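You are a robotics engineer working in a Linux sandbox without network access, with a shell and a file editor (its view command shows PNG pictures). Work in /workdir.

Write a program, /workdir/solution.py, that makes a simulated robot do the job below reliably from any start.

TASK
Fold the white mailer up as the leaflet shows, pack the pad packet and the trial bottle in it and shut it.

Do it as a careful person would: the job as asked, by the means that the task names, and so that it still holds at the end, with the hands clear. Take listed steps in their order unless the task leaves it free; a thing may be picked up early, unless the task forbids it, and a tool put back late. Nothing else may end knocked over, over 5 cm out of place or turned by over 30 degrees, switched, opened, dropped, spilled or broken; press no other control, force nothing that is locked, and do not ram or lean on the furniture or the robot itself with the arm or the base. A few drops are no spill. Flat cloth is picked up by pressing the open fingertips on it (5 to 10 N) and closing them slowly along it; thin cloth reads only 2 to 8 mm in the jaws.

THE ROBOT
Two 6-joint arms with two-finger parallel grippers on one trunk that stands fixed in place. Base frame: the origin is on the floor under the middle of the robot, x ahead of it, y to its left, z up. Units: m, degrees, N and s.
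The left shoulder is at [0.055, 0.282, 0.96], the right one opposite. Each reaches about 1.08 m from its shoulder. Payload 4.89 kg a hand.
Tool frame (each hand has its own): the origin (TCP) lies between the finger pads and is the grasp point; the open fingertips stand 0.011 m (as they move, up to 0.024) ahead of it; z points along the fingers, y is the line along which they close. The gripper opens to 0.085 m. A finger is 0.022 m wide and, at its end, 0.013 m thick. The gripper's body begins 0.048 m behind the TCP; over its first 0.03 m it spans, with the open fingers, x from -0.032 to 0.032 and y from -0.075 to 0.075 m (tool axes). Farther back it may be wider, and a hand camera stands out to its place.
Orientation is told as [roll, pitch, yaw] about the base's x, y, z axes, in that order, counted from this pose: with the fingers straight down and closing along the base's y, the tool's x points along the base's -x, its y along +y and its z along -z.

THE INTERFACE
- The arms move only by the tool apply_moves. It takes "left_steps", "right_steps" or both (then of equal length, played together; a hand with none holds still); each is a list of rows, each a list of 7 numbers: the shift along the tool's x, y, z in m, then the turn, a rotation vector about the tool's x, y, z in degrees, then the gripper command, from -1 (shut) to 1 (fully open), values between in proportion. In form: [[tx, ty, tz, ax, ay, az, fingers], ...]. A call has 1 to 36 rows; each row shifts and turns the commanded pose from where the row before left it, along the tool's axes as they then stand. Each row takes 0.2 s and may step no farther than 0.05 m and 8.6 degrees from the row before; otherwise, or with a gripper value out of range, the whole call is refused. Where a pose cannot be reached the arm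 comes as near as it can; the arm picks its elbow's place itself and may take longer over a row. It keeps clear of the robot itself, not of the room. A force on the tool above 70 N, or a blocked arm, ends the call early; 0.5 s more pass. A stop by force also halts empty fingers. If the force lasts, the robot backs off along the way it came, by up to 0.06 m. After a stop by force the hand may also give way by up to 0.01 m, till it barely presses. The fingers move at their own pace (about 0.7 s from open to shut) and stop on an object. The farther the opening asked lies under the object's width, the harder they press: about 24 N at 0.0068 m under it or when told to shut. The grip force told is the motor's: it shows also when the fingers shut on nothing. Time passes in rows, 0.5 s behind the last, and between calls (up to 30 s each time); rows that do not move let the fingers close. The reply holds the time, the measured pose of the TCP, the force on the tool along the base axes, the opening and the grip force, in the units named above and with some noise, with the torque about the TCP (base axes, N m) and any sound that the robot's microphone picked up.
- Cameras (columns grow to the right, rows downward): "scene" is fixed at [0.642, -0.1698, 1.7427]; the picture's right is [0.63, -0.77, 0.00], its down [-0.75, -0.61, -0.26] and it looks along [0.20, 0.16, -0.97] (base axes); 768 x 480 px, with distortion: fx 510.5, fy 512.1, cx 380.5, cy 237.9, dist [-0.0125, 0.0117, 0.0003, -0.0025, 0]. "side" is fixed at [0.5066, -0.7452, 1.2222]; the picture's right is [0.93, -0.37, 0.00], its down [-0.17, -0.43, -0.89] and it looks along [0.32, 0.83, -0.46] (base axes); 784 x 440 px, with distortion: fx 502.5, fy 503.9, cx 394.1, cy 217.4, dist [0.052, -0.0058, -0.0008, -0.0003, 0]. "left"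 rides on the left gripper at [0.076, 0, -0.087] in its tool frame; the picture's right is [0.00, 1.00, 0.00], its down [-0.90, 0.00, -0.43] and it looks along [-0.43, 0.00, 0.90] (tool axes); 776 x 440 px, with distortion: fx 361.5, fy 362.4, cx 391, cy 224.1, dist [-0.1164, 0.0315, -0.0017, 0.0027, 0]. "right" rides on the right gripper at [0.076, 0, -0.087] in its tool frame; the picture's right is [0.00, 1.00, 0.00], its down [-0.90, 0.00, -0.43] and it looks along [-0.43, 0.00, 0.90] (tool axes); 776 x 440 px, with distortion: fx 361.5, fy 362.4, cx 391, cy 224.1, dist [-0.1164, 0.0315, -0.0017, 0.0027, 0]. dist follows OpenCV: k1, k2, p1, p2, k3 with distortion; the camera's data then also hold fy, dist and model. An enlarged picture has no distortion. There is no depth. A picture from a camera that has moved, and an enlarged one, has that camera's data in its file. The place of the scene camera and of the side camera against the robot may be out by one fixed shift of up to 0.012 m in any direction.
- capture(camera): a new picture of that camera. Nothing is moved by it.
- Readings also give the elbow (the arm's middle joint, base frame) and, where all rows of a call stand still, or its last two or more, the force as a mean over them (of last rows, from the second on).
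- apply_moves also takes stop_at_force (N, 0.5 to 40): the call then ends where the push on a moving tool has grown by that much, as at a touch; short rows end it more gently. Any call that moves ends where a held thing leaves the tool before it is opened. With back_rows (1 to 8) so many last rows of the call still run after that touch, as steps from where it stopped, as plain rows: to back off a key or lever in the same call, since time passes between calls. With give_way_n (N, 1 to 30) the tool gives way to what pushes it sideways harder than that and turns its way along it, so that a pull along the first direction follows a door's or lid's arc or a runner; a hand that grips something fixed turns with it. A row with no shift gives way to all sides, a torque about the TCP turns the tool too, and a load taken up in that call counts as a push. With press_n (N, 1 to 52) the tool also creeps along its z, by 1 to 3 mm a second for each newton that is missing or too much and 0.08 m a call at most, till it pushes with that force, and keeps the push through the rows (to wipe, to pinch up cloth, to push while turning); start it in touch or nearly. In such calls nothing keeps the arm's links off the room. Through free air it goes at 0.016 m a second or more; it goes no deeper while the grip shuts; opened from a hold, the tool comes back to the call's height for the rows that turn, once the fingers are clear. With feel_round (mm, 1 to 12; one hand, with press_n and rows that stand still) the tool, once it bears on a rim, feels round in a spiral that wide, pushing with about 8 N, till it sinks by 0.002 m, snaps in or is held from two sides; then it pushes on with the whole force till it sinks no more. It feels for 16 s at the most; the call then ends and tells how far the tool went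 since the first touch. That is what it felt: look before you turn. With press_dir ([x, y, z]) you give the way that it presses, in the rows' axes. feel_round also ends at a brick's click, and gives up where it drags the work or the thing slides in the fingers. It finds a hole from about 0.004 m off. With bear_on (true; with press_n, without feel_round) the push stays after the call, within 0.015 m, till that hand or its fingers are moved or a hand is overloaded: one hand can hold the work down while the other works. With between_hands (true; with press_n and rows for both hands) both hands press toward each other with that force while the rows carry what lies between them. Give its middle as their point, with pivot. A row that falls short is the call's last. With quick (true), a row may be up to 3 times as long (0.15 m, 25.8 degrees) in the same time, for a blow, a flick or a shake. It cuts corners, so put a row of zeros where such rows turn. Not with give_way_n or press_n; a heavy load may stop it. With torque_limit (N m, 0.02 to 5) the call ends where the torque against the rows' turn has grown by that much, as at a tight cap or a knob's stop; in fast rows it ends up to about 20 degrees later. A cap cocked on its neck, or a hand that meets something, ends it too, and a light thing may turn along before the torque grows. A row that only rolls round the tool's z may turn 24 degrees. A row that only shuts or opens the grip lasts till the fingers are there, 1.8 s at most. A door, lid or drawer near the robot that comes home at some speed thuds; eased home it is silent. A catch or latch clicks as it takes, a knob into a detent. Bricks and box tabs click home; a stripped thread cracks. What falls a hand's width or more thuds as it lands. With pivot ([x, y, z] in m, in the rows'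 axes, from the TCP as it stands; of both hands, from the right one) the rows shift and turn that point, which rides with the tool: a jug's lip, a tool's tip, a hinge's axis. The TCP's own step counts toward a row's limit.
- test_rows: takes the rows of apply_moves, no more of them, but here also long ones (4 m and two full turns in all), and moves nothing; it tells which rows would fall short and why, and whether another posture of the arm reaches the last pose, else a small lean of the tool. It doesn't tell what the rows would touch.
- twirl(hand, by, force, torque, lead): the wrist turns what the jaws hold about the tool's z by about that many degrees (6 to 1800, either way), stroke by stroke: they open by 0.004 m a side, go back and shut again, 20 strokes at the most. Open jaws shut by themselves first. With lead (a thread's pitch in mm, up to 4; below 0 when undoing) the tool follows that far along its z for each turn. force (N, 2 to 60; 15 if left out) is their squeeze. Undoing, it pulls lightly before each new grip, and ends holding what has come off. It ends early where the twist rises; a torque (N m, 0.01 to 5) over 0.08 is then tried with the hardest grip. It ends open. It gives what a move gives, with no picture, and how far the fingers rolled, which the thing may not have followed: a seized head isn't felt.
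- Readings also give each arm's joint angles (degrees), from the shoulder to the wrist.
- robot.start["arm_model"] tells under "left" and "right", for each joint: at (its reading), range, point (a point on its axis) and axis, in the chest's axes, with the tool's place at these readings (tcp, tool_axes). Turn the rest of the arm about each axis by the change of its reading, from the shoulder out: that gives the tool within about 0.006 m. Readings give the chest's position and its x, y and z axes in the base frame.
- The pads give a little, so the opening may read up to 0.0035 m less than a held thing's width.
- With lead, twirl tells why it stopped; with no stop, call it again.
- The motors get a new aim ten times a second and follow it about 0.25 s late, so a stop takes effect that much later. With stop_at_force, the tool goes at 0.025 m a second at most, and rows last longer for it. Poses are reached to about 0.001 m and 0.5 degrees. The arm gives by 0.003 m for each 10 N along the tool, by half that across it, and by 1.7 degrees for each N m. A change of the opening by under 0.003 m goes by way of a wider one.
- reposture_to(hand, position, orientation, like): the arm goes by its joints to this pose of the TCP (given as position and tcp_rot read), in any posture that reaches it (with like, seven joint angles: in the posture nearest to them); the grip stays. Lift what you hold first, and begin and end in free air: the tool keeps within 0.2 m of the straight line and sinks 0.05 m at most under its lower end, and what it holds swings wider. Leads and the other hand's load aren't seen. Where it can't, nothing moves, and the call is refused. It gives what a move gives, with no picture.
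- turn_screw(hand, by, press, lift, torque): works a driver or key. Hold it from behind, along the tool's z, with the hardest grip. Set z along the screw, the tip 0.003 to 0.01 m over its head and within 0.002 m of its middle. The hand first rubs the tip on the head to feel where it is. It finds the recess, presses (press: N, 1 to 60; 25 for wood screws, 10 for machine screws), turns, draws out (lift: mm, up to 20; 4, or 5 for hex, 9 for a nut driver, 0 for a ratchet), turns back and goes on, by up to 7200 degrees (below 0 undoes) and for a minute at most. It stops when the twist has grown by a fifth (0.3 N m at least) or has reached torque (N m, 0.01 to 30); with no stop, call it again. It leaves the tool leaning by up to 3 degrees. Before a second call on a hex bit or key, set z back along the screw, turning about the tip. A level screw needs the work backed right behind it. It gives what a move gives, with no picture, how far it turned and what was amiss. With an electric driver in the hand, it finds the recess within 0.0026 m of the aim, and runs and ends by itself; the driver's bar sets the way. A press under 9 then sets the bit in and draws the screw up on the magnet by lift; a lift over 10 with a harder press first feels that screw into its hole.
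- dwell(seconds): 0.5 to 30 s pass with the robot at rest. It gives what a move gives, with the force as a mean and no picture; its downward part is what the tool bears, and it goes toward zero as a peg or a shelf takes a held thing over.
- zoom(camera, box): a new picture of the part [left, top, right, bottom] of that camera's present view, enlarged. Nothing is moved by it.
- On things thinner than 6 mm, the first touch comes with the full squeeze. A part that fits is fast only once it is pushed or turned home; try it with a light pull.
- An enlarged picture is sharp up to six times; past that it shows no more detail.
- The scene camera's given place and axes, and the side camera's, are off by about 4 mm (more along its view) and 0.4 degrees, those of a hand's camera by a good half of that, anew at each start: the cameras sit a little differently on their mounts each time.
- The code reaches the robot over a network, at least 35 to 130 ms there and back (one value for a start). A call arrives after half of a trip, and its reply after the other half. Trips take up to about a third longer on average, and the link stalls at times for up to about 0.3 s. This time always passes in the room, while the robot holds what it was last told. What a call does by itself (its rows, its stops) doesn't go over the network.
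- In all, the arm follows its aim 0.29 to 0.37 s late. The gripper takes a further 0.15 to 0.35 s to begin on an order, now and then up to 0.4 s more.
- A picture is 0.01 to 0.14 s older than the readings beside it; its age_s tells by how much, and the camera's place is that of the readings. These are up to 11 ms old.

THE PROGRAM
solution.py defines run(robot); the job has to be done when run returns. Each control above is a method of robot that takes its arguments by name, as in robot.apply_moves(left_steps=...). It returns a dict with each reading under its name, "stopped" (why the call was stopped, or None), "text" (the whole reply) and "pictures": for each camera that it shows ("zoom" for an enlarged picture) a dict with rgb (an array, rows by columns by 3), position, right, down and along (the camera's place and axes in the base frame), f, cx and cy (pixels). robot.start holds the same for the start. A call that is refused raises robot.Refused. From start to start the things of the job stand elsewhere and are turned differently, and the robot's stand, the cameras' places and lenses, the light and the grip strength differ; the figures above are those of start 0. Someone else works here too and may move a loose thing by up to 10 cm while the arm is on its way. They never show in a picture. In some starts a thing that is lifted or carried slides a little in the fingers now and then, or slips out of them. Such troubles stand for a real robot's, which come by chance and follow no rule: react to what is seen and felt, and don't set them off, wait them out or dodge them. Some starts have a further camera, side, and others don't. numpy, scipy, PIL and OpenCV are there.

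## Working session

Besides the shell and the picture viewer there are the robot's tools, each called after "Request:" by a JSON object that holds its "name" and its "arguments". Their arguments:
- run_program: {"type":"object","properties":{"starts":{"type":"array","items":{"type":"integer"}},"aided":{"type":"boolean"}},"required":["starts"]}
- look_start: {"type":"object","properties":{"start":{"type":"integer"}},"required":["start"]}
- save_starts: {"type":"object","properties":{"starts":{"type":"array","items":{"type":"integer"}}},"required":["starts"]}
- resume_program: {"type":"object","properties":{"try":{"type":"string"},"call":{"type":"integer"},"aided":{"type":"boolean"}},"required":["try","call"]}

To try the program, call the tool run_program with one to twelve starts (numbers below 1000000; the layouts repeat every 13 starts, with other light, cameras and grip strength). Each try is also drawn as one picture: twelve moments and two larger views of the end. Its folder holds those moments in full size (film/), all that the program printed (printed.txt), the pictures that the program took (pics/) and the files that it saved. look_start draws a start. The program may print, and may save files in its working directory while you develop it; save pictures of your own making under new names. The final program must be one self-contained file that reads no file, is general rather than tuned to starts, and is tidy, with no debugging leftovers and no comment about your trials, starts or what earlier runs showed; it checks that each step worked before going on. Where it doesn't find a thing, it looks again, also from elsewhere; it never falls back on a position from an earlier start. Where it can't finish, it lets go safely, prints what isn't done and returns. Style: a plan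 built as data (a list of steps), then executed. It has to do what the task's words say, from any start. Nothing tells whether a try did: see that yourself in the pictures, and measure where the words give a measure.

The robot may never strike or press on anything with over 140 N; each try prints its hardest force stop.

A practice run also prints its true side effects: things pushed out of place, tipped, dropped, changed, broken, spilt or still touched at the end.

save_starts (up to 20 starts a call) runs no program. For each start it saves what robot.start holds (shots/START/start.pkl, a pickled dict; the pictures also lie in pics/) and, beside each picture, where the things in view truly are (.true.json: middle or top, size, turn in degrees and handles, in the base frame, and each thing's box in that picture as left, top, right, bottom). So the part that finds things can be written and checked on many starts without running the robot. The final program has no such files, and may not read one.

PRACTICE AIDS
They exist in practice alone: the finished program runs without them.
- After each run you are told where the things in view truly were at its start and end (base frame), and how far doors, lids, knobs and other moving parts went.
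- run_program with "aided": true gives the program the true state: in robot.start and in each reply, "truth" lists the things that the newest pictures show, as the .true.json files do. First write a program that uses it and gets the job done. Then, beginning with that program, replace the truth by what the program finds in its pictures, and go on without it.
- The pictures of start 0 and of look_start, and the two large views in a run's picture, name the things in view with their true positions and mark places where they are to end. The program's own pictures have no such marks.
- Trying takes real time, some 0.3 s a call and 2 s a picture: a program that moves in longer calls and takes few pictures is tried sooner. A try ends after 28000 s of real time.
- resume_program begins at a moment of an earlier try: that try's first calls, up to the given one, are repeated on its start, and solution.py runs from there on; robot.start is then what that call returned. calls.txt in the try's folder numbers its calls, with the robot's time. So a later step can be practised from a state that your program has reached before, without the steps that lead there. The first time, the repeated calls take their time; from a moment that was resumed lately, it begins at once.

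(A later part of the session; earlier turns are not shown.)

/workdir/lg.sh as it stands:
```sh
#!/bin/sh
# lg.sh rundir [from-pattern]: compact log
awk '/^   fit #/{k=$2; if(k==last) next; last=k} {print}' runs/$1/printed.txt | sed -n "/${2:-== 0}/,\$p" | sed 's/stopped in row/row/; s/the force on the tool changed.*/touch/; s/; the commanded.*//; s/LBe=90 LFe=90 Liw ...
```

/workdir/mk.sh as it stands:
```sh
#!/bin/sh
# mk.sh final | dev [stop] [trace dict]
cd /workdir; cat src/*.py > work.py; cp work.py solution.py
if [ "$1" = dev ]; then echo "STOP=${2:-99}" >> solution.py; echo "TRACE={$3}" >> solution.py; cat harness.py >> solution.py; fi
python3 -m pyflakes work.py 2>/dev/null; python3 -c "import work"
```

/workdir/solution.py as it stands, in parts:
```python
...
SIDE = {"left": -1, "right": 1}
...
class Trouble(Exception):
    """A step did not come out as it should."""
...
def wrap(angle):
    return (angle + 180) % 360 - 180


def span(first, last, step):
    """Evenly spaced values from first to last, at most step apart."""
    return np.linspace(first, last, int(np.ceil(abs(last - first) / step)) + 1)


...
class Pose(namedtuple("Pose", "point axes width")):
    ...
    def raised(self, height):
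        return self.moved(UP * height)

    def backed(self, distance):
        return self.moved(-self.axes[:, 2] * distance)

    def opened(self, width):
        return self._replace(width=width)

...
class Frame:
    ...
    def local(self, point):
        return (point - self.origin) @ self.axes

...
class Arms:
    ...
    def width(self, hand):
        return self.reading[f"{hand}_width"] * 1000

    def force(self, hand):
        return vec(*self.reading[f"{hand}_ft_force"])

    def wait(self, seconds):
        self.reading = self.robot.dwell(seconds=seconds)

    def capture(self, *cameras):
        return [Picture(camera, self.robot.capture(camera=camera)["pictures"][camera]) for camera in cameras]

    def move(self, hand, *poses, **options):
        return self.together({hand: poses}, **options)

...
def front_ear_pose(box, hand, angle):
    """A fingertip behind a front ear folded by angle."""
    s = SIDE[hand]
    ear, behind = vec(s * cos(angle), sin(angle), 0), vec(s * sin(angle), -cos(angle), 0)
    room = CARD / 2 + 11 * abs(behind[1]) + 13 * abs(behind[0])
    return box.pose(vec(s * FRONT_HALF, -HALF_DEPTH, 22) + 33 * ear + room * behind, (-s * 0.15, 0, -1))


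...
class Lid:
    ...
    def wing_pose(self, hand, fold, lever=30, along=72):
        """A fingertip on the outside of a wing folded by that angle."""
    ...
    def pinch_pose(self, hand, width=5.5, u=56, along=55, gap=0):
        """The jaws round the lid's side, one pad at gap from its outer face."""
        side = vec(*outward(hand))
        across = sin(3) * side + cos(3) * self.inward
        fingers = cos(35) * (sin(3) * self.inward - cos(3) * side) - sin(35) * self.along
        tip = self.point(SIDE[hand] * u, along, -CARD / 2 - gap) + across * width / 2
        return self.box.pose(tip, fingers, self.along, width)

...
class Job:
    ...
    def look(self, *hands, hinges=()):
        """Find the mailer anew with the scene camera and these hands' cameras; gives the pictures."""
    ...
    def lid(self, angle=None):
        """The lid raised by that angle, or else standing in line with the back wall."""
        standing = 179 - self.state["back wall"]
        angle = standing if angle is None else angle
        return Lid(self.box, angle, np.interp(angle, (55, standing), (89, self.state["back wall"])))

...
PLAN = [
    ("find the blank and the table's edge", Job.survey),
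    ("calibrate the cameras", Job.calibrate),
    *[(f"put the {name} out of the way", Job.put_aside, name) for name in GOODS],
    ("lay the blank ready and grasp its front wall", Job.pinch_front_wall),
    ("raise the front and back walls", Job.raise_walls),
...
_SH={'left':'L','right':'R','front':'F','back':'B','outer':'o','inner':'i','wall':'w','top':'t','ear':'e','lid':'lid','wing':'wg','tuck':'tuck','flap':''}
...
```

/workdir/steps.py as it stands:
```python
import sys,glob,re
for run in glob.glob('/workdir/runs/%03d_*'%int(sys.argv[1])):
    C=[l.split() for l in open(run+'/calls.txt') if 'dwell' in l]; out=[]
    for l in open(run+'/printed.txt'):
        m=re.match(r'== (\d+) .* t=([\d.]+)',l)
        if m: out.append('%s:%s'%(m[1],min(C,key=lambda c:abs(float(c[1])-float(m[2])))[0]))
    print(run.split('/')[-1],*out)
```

```bash
cd /workdir; python3 - <<'E'
import glob
from PIL import Image
d='/workdir/runs/056_start5/'
fs=sorted(glob.glob(d+'pics/*.png'))[-5:]; print(fs); print(sorted(glob.glob(d+'film/*')))
W=Image.new('RGB',(776*3,920))
for i,f in enumerate(fs): W.paste(Image.open(f),(776*(i%3),480*(i//3)))
W.resize((1940,766),Image.LANCZOS).save('/workdir/tmp/m.png')
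E
python3 steps.py 56
```

```text
['/workdir/runs/056_start5/pics/311_scene.png', '/workdir/runs/056_start5/pics/312_right.png', '/workdir/runs/056_start5/pics/327_scene.png', '/workdir/runs/056_start5/pics/328_left.png', '/workdir/runs/056_start5/pics/329_right.png']
['/workdir/runs/056_start5/film/00_0s.png', '/workdir/runs/056_start5/film/01_34s.png', '/workdir/runs/056_start5/film/02_67s.png', '/workdir/runs/056_start5/film/03_100s.png', '/workdir/runs/056_start5/film/04_133s.png', '/workdir/runs/056_start5/film/05_232s.png', '/workdir/runs/056_start5/film/06_298s.png', '/workdir/runs/056_start5/film/07_392s.png', '/workdir/runs/056_start5/film/08_428s.png', '/workdir/runs/056_start5/film/09_471s.png', '/workdir/runs/056_start5/film/10_506s.png', '/workdir/runs/056_start5/film/11_566s.png']
056_start5 0:1 1:6 2:28 3:47 4:66 5:98 6:115 7:123 8:130 9:132 10:160 11:170 12:178 13:185 14:213 15:215 16:219 17:246 18:273 19:281 20:294
056_start12 0:1 1:6 2:24 3:29 4:57 5:89 6:108 7:116 8:123 9:125 10:153 11:163 12:171 13:178 14:207 15:209 16:213 17:240 18:267 19:275 20:288 21:295 22:302 23:314 24:325
056_start1 0:1 1:6
056_start2 0:1 1:6 2:24 3:29 4:34 5:74 6:91 7:99 8:106 9:108 10:136 11:146 12:154 13:161 14:189 15:191 16:195 17:222 18:249 19:257 20:270 21:277 22:284 23:296 24:307
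```

View /workdir/tmp/m.png

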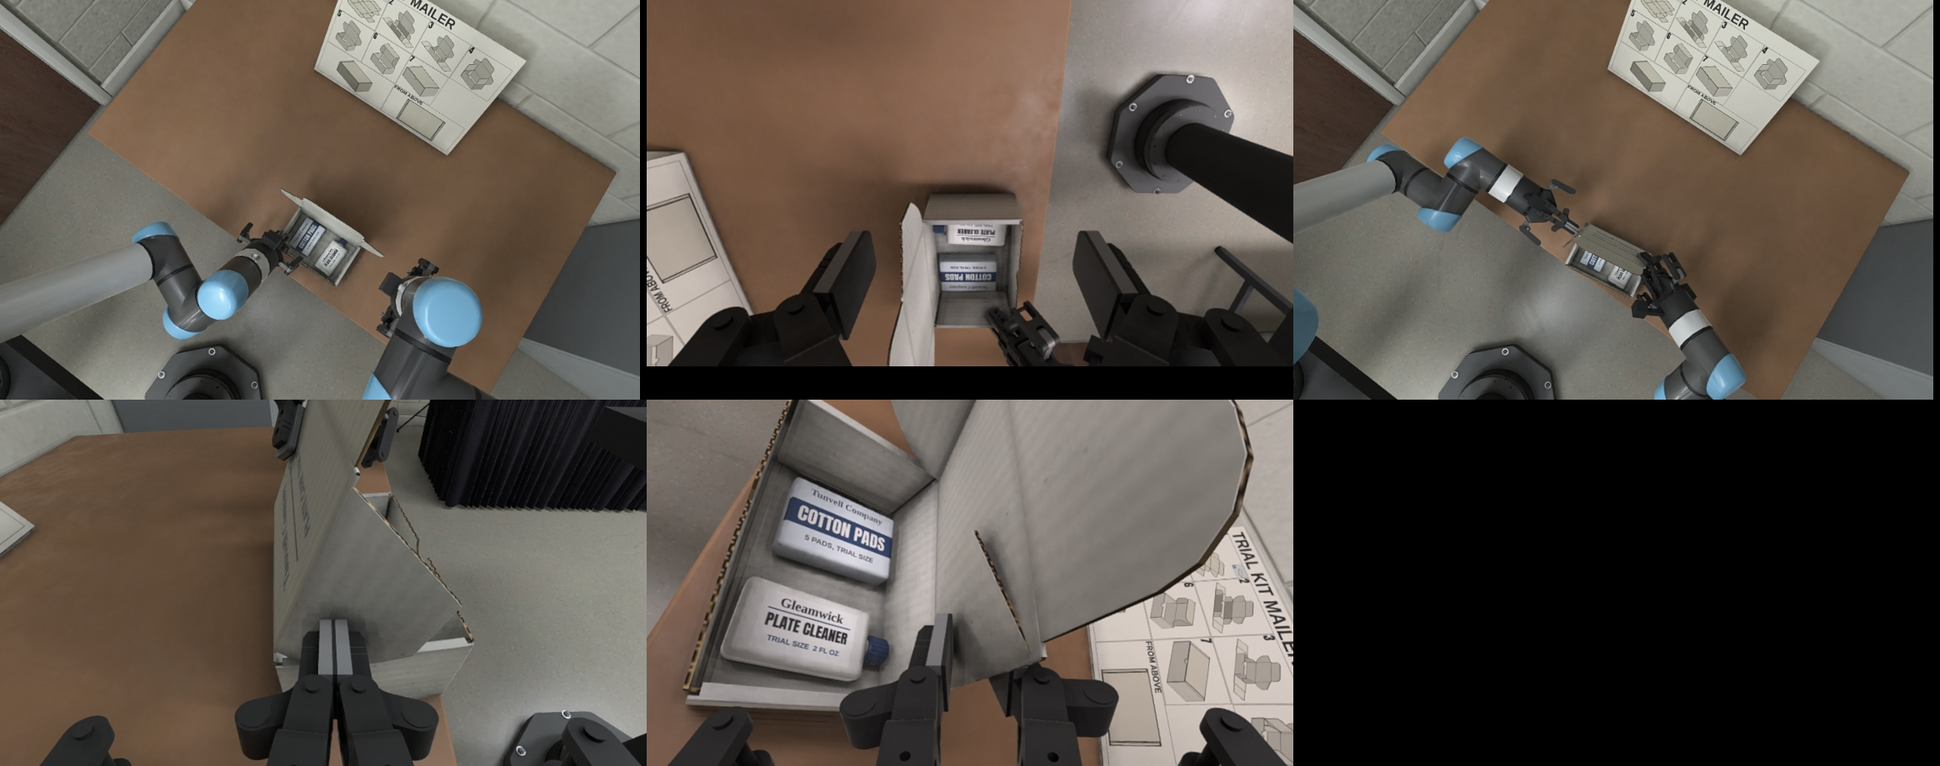

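```bash
cd /workdir
cat > exp.py <<'E'
def _state(job,cams=('scene',),hands=SIDE):
    spy=job.arms.robot; spy.T={}
    for c in cams: spy.capture(camera=c)
    m=spy.T.get('white mailer'); box=job.box
    print('   >',*[(h[0],np.round(box.axes.T@job.arms.force(h),1),round(job.arms.width(h),1)) for h in hands],*((box.local(np.array(m['centre'])*1000),round(wrap(m['yaw']-box.yaw),1),m['tilt']) if m else ()),' '.join(''.join(_SH[w] for w in n.split()[2:])+'=%.1f'%t['now'] for n,t in sorted(spy.T.items()) if abs(t.get('now',0))>0.7))
def ear_exp(job,hand):
    arms,box=job.arms,job.box
    arms.move(hand, front_ear_pose(box, hand, -20).raised(110), front_ear_pose(box, hand, -20))
    for a in span(-20,163,12)[3:]:
        arms.move(hand,front_ear_pose(box,hand,a)); print(round(a),end=''); _state(job,('scene','right'))
    raise Trouble('end')
def creep_exp(job):
    arms=job.arms; job.look("right", hinges=["back wall"]); lid=job.lid()
    sweep = [lid.wing_pose("right", fold, 36, 62) for fold in (*span(-25, 115, 10), *span(115, 55, 12))]
    ready = lid.pinch_pose("right", 36, 125, 90, 6)
    arms.move("right", sweep[0].backed(90)); arms.move("right", *sweep, sweep[-1].backed(60), step=20); arms.move("right", ready)
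    for t in (0,2,4,8,16):
        arms.move("right", lid.pinch_pose("right", 36, 70, 62, 3), lid.pinch_pose("right", 36), step=10)
        arms.move("right", *[lid.pinch_pose("right", width) for width in (30, 24, 18, 13, 9, 5.5)],*[lid.pinch_pose("right").opened(0)]*2)
        t0=arms.reading['t']
        if t: arms.wait(t)
        arms.move("right",*[lid.pinch_pose("right",36)]*3); t1=arms.reading['t']
        arms.move("right", ready, step=20); print('held',t,round(t1-t0,1),end=''); _state(job,('scene','right'))
    raise Trouble('end')
PLAN[7]=(PLAN[7][0],ear_exp,'left'); PLAN[19]=(PLAN[19][0],creep_exp)
E
./mk.sh dev 99; cat exp.py >> solution.py
```

```text
(no output)
```

Request:
{"name": "resume_program", "arguments": {"try": "056_start5", "call": 123, "aided": true}}

```text
start 5: the program ran to its end; ended at 239 s after 50 calls; force stops 0; side effects: mailer front is still touched; mailer left front ear is still touched; picture: runs/057_start5/film.png
truly, at the start (base frame, m): white mailer middle [0.802, -0.09, 0.741], turned 42.0 degrees; pad packet middle [0.775, 0.238, 0.749], turned -36.0 degrees; white mailer inside top [0.799, -0.087, 0.742], turned 42.0 degrees; trial bottle middle [0.985, -0.239, 0.75], turned -35.0 degrees; white mailer tuck flap middle [0.635, 0.098, 0.741], turned to -0.0 degrees (shut 90.0, open 0.0); white mailer right lid wing middle [0.764, 0.105, 0.741], turned to 0.0 degrees (shut 90.0, open 0.0); white mailer lid middle [0.689, 0.037, 0.741], turned to -0.0 degrees (shut 90.0, open 0.0); white mailer left inner wall middle [0.663, -0.213, 0.741], turned to -0.0 degrees (shut 90.0, open 0.0); white mailer left wall top middle [0.688, -0.191, 0.741], turned to -0.0 degrees (shut 90.0, open 0.0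); white mailer left front ear middle [0.778, -0.223, 0.741], turned to -0.0 degrees (shut 90.0, open 0.0); white mailer right back ear middle [0.826, 0.044, 0.741], turned to 0.0 degrees (shut 90.0, open 0.0); white mailer left outer wall middle [0.714, -0.168, 0.741], turned to -0.0 degrees (shut 90.0, open 0.0); white mailer left lid wing middle [0.613, -0.03, 0.741], turned to 0.0 degrees (shut 90.0, open 0.0); white mailer back wall middle [0.745, -0.026, 0.741], turned to -0.0 degrees (shut 90.0, open 0.0); white mailer left back ear middle [0.666, -0.098, 0.741], turned to 0.0 degrees (shut 90.0, open 0.0)
truly, at the end (base frame, m): white mailer middle [0.707, -0.001, 0.743], turned -89.0 degrees; pad packet middle [0.768, 0.379, 0.749], turned 0.0 degrees; white mailer inside top [0.711, -0.001, 0.743], turned -89.0 degrees; trial bottle middle [0.908, -0.383, 0.75], turned 0.0 degrees; white mailer left front ear middle [0.657, 0.059, 0.774], turned to 167.6 degrees (shut 90.0, open 0.0); white mailer right front ear middle [0.655, -0.109, 0.774], turned to 0.5 degrees (shut 90.0, open 0.0); white mailer front wall middle [0.653, -0.002, 0.776], turned to 88.2 degrees (shut 90.0, open 0.0); white mailer left back ear middle [0.743, 0.086, 0.776], turned to 82.9 degrees (shut 90.0, open 0.0); white mailer left outer wall middle [0.705, 0.117, 0.743], turned to 0.0 degrees (shut 90.0, open 0.0); white mailer right outer wall middle [0.709, -0.119, 0.743], turned to 0.0 degrees (shut 90.0, open 0.0); white mailer left wall top middle [0.704, 0.152, 0.743], turned to 0.8 degrees (shut 90.0, open 0.0); white mailer back wall middle [0.768, 0.0, 0.772], turned to 78.0 degrees (shut 90.0, open 0.0); white mailer right wall top middle [0.71, -0.153, 0.743], turned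 to 0.8 degrees (shut 90.0, open 0.0); white mailer right back ear middle [0.769, -0.107, 0.771], turned to 0.4 degrees (shut 90.0, open 0.0); white mailer left lid wing middle [0.786, 0.102, 0.855], turned to 0.7 degrees (shut 90.0, open 0.0); white mailer left inner wall middle [0.704, 0.185, 0.743], turned to 0.4 degrees (shut 90.0, open 0.0)
truly, parts that move: white mailer tuck flap turns from 90 (shut) to 0 (open) degrees: -0 at the start, -0 to 0.4 on the way, 0.4 at the end; white mailer right lid wing turns from 90 (shut) to 0 (open) degrees: 0 at the start, 0 to 0.5 on the way, 0.4 at the end; white mailer lid turns from 90 (shut) to 0 (open) degrees: -0 at the start, -0.2 to 6.7 on the way, 0.3 at the end; white mailer left inner wall turns from 90 (shut) to 0 (open) degrees: -0 at the start, -0 to 0.4 on the way, 0.4 at the end; white mailer left wall top turns from 90 (shut) to 0 (open) degrees: -0 at the start, -0.1 to 0.9 on the way, 0.8 at the end; white mailer left front ear turns from 90 (shut) to 0 (open) degrees: -0 at the start, -0 to 167.7 on the way, 167.6 at the end; white mailer right back ear turns from 90 (shut) to 0 (open) degrees: 0 at the start, -3 to 0.4 on the way, 0.4 at the end; white mailer left outer wall turns from 90 (shut) to 0 (open) degrees: -0 at the start, -0.2 to 1.3 on the way, 0 at the end
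: 78} err [ 1.  -0.6 -0.2] tilt 2 | Bw=79 Fw=88 LBe=83
   fit #126 q=0.51 [706.4  -0.9 740.  -89.2] {'back wall': 78} err [ 0.9 -0.6 -0.2] tilt 2 | Bw=79 Fw=88 LBe=83
== 7 fold the left front ear in  call 127 t=219.7 real=10 drift [ 0.  -0.   0.1] [0. 0. 0.] w 85.0 1.9
14   > ('l', array([-0.4, -0.1, -0.2]), 0.2) ('r', array([-1.3,  0. ,  0.6]), 1.9) [0.1 1.6 3. ] -0.8 2 Bw=79.1 Fw=88.0 LBe=83.1 LFe=9.9 Lwt=0.8 Rwt=0.8
26   > ('l', array([ 0.2, -2.1,  0.5]), 0.2) ('r', array([-0.8,  0.5,  0.1]), 1.9) [0.1 1.6 3. ] -0.8 2 Bw=79.1 Fw=88.1 LBe=83.1 LFe=15.3 Lwt=0.8 Rwt=0.8
37   > ('l', array([ 0.6, -2.5,  0.7]), 0.2) ('r', array([0.1, 2.4, 0.5]), 2.4) [1.1 3.6 3. ] -1.8 2 Bw=79.1 Fw=88.1 LBe=83.1 LFe=19.3 Lwt=0.8 Rwt=0.8
49   > ('l', array([ 0.1, -3.1,  0.6]), 0.2) ('r', array([1.7, 2.1, 0.3]), 3.2) [3.1 4.6 3. ] -3.8 2 Bw=79.1 Fw=88.9 LBe=83.1 LFe=26.6 Lwt=0.8 Rwt=0.8
60   > ('l', array([-0.9, -2.9,  0.2]), 0.2) ('r', array([1.2, 2.6, 0.4]), 4.3) [5.1 5.5 3. ] -5.8 2 Bw=79.1 Fw=89.5 LBe=83.1 LFe=46.3 Lwt=0.8 Rwt=0.8
72   > ('l', array([-2. , -3. ,  0.6]), 0.2) ('r', array([ 3. ,  1.5, -0.1]), 4.3) [8.1 6.5 3. ] -6.8 2 Bw=79.1 Fw=90.2 LBe=83.1 LFe=77.3 Lwt=0.8 Rwt=0.8
83   > ('l', array([-1.3, -0.4,  0.3]), 0.2) ('r', array([1.2, 0.1, 0.3]), 1.9) [0.1 0.6 3. ] 0.2 2 Bw=78.0 Fw=88.2 LBe=82.9 LFe=109.9 Lwt=0.8 Rwt=0.8
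94   > ('l', array([-0.5, -0.3,  0. ]), 0.2) ('r', array([0.7, 0.6, 0. ]), 1.9) [0.1 0.6 3. ] 0.2 2 Bw=78.0 Fw=88.1 LBe=82.9 LFe=119.8 Lwt=0.8 Rwt=0.8
106   > ('l', array([-0.5,  0.4, -0.7]), 0.2) ('r', array([ 1.5,  0.7, -0.3]), 1.9) [0.1 0.6 3. ] 0.2 2 Bw=78.0 Fw=88.1 LBe=82.9 LFe=125.8 Lwt=0.8 Rwt=0.8
117   > ('l', array([-0.2,  0. ,  0.6]), 0.2) ('r', array([0.9, 0.9, 0.2]), 1.9) [0.1 0.6 3. ] 0.2 2 Bw=78.0 Fw=88.1 LBe=82.9 LFe=130.6 Lwt=0.8 Rwt=0.8
129   > ('l', array([-0.1,  0.2,  0.7]), 0.2) ('r', array([ 0.1, -0.4,  0.2]), 1.9) [0.1 0.6 3. ] 0.2 2 Bw=78.0 Fw=88.2 LBe=82.9 LFe=133.9 Lwt=0.8 Rwt=0.8
140   > ('l', array([-0.8,  1.2,  1. ]), 0.2) ('r', array([ 0.1,  0.1, -0.8]), 1.9) [0.1 0.6 3. ] 0.2 2 Bw=78.0 Fw=88.1 LBe=82.9 LFe=139.8 Lwt=0.8 Rwt=0.8
152   > ('l', array([ 0.2,  0.2, -0.6]), 0.2) ('r', array([ 1.3, -0. ,  0.7]), 1.9) [0.1 0.6 3. ] 0.2 2 Bw=78.0 Fw=88.1 LBe=82.9 LFe=155.4 Lwt=0.8 Rwt=0.8
163   > ('l', array([-0.1,  0.9, -0.1]), 0.2) ('r', array([ 0.6, -0. ,  0.3]), 1.9) [0.1 0.6 3. ] 0.2 2 Bw=78.0 Fw=88.2 LBe=82.9 LFe=167.7 Lwt=0.8 Rwt=0.8
FAILED Trouble('end') [('ear_exp', "raise Trouble('end')")]
Bw=78 Fw=88 LBe=83 LFe=168
```

Request:
{"name": "resume_program", "arguments": {"try": "056_start12", "call": 275, "aided": true}}

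```text
start 12: the program ran to its end; ended at 520 s after 19 calls; force stops 0; side effects: none; picture: runs/058_start12/film.png
truly, at the start (base frame, m): white mailer middle [0.801, -0.044, 0.741], turned -2.0 degrees; pad packet middle [0.707, 0.445, 0.749], turned 67.0 degrees; white mailer inside top [0.801, -0.04, 0.742], turned -2.0 degrees; trial bottle middle [0.753, -0.217, 0.75], turned -82.0 degrees; white mailer tuck flap middle [0.811, 0.207, 0.741], turned to -0.0 degrees (shut 90.0, open 0.0); white mailer left lid wing middle [0.707, 0.131, 0.741], turned to 0.0 degrees (shut 90.0, open 0.0); white mailer left front ear middle [0.691, -0.123, 0.741], turned to -0.0 degrees (shut 90.0, open 0.0); white mailer left inner wall middle [0.615, -0.036, 0.741], turned to -0.0 degrees (shut 90.0, open 0.0); white mailer lid middle [0.808, 0.126, 0.741], turned to -0.0 degrees (shut 90.0, open 0.0); white mailer left wall top middle [0.649, -0.038, 0.741], turned to -0.0 degrees (shut 90.0, open 0.0); white mailer left outer wall middle [0.683, -0.039, 0.741], turned to -0.0 degrees (shut 90.0, open 0.0); white mailer left back ear middle [0.698, 0.044, 0.741], turned to 0.0 degrees (shut 90.0, open 0.0); white mailer back wall middle [0.804, 0.041, 0.741], turned to -0.0 degrees (shut 90.0, open 0.0); white mailer right lid wing middle [0.909, 0.122, 0.741], turned to 0.0 degrees (shut 90.0, open 0.0); white mailer front wall middle [0.797, -0.129, 0.741], turned to 0.0 degrees (shut 90.0, open 0.0); white mailer right back ear middle [0.911, 0.035, 0.741], turned to 0.0 degrees (shut 90.0, open 0.0)
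truly, at the end (base frame, m): white mailer middle [0.638, -0.034, 0.741], turned -90.0 degrees; pad packet middle [0.674, 0.038, 0.776], turned 0.0 degrees; white mailer inside top [0.642, -0.034, 0.742], turned -90.0 degrees; trial bottle middle [0.758, -0.377, 0.75], turned -169.0 degrees; white mailer right lid wing middle [0.73, -0.136, 0.852], turned to 0.9 degrees (shut 90.0, open 0.0); white mailer tuck flap middle [0.758, -0.034, 0.927], turned to 0.7 degrees (shut 90.0, open 0.0); white mailer left lid wing middle [0.732, 0.067, 0.851], turned to -0.4 degrees (shut 90.0, open 0.0); white mailer lid middle [0.731, -0.034, 0.851], turned to -0.1 degrees (shut 90.0, open 0.0); white mailer right back ear middle [0.701, -0.141, 0.77], turned to 0.3 degrees (shut 90.0, open 0.0); white mailer right wall top middle [0.638, -0.186, 0.741], turned to 0.3 degrees (shut 90.0, open 0.0); white mailer left inner wall middle [0.639, 0.152, 0.742], turned to 1.1 degrees (shut 90.0, open 0.0); white mailer right outer wall middle [0.638, -0.152, 0.741], turned to 0.0 degrees (shut 90.0, open 0.0); white mailer right inner wall middle [0.638, -0.22, 0.741], turned to -0.1 degrees (shut 90.0, open 0.0); white mailer left wall top middle [0.639, 0.119, 0.741], turned to 1.0 degrees (shut 90.0, open 0.0); white mailer left back ear middle [0.703, 0.073, 0.77], turned to 0.2 degrees (shut 90.0, open 0.0); white mailer left outer wall middle [0.639, 0.084, 0.741], turned to -0.0 degrees (shut 90.0, open 0.0)
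truly, parts that move: white mailer tuck flap turns from 90 (shut) to 0 (open) degrees: -0 at the start, -0 to 0.9 on the way, 0.7 at the end; white mailer left lid wing turns from 90 (shut) to 0 (open) degrees: 0 at the start, -0.4 to 0.4 on the way, -0.4 at the end; white mailer left front ear turns from 90 (shut) to 0 (open) degrees: -0 at the start, -0 to 1.3 on the way, 0.6 at the end; white mailer left inner wall turns from 90 (shut) to 0 (open) degrees: -0 at the start, -0.2 to 1.3 on the way, 1.1 at the end; white mailer lid turns from 90 (shut) to 0 (open) degrees: -0 at the start, -0.3 to 13.3 on the way, -0.1 at the end; white mailer left wall top turns from 90 (shut) to 0 (open) degrees: -0 at the start, -0.3 to 1.2 on the way, 1 at the end; white mailer left outer wall turns from 90 (shut) to 0 (open) degrees: -0 at the start, -0.8 to 1.6 on the way, -0 at the end; white mailer left back ear turns from 90 (shut) to 0 (open) degrees: 0 at the start, 0 to 0.6 on the way, 0.2 at the end
resume at let go of the box 0.11025622179471067
   fit #212 q=0.07 [692.2   8.2 740.3 -91.3] {'back wall': 97} err [-43.4  53.2  -1.3] tilt 0 | Bw=70 Fw=-32
   fit #212 q=0.16 [694.  -28.8 740.3 -88.9] {'back wall': 95} err [-4.2 56.1  1.1] tilt 0 | Bw=70 Fw=-32
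   fit #212 q=0.05 [687.3  20.4 740.3 -94.1] {'back wall': 97} err [-57.8  45.2  -4.1] tilt 0 | Bw=70 Fw=-32
   fit #212 q=0.16 [688.9 -39.1 740.3 -91. ] {'back wall': 92} err [ 4.1 51.  -1. ] tilt 0 | Bw=70 Fw=-32
   fit #212 q=0.06 [690.3  35.1 740.3 -95.2] {'back wall': 96} err [-73.6  45.8  -5.2] tilt 0 | Bw=70 Fw=-32
== 15 let go of the box  call 213 t=501.5 real=10 drift [ 0. -0. -0.] [-0. -0.  0.] w 2.3 85.2
== 16 pack the pad packet  call 217 t=507.9 real=15 drift [-1.4  0.6 -1. ] [ 0.2 -0.   0.1] w 30.0 85.2
   fit #221 q=0.06 [687.5   6.2 740.3 -87.7] {'back wall': 90} err [-38.2  51.    2.3] tilt 0 | Bw=70 Fw=-32
   fit #221 q=0.10 [ 824.7  341.   740.3 -136.5] {'back wall': 107} err [-393.5 -143.4  -46.5] tilt 0 | Bw=70 Fw=-32
   fit #221 q=0.08 [ 612.   125.   740.3 -151.7] {'back wall': 96} err [ -52.4 -152.3  -61.7] tilt 0 | Bw=70 Fw=-32
   fit #221 q=0.09 [ 605.9 -218.4  740.3 -135.9] {'back wall': 91} err [151.5 110.  -45.9] tilt 0 | Bw=70 Fw=-32
   fit #225 q=0.07 [699.2   4.1 740.3 -84.6] {'back wall': 97} err [-32.2  64.5   5.4] tilt 0 | Bw=70 Fw=-32
   fit #225 q=0.12 [ 715.2  339.   740.3 -132.5] {'back wall': 105} err [-327.1 -195.1  -42.5] tilt 0 | Bw=70 Fw=-32
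   fit #225 q=0.14 [532.4 138.4 740.3 -94.3] {'back wall': 87} err [-164.  -118.2   -4.3] tilt 0 | Bw=70 Fw=-32
   fit #225 q=0.10 [ 591.2 -195.1  740.3  -12.6] {'back wall': 87} err [ -10.5 -167.4   77.4] tilt 0 | Bw=70 Fw=-32
FAILED Trouble('the mailer is not seen in the shape it should have') [('pack', 'before = filled = self.filled_halves()'), ('filled_halves', '_, *pictures = self.look(*SIDE, hinges=["back wall"])'), ('look', 'raise Trouble("the mailer is not seen in the shape it should have")')]
Bw=70 Fw=-32
```

```bash
cd /workdir && ls && cat mk.sh && wc -l src/*
```

```text
__pycache__
dev.py
ex.py
exp.py
fits
harness.py
lg.sh
lsim.py
mk.sh
mont.py
pics
runs
shots
solution.py
src
start0
states
states2
steps.py
t1.py
t2.py
t3.py
tmp
vis.py
work.py
#!/bin/sh
# mk.sh final | dev [stop] [trace dict]
cd /workdir; cat src/*.py > work.py; cp work.py solution.py
if [ "$1" = dev ]; then echo "STOP=${2:-99}" >> solution.py; echo "TRACE={$3}" >> solution.py; cat harness.py >> solution.py; fi
python3 -m pyflakes work.py 2>/dev/null; python3 -c "import work"
  194 src/a_base.py
  219 src/b_vision.py
  128 src/c_arms.py
   52 src/d_align.py
  107 src/e_poses.py
  635 src/f_job.py
   43 src/g_plan.py
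 1378 total
```

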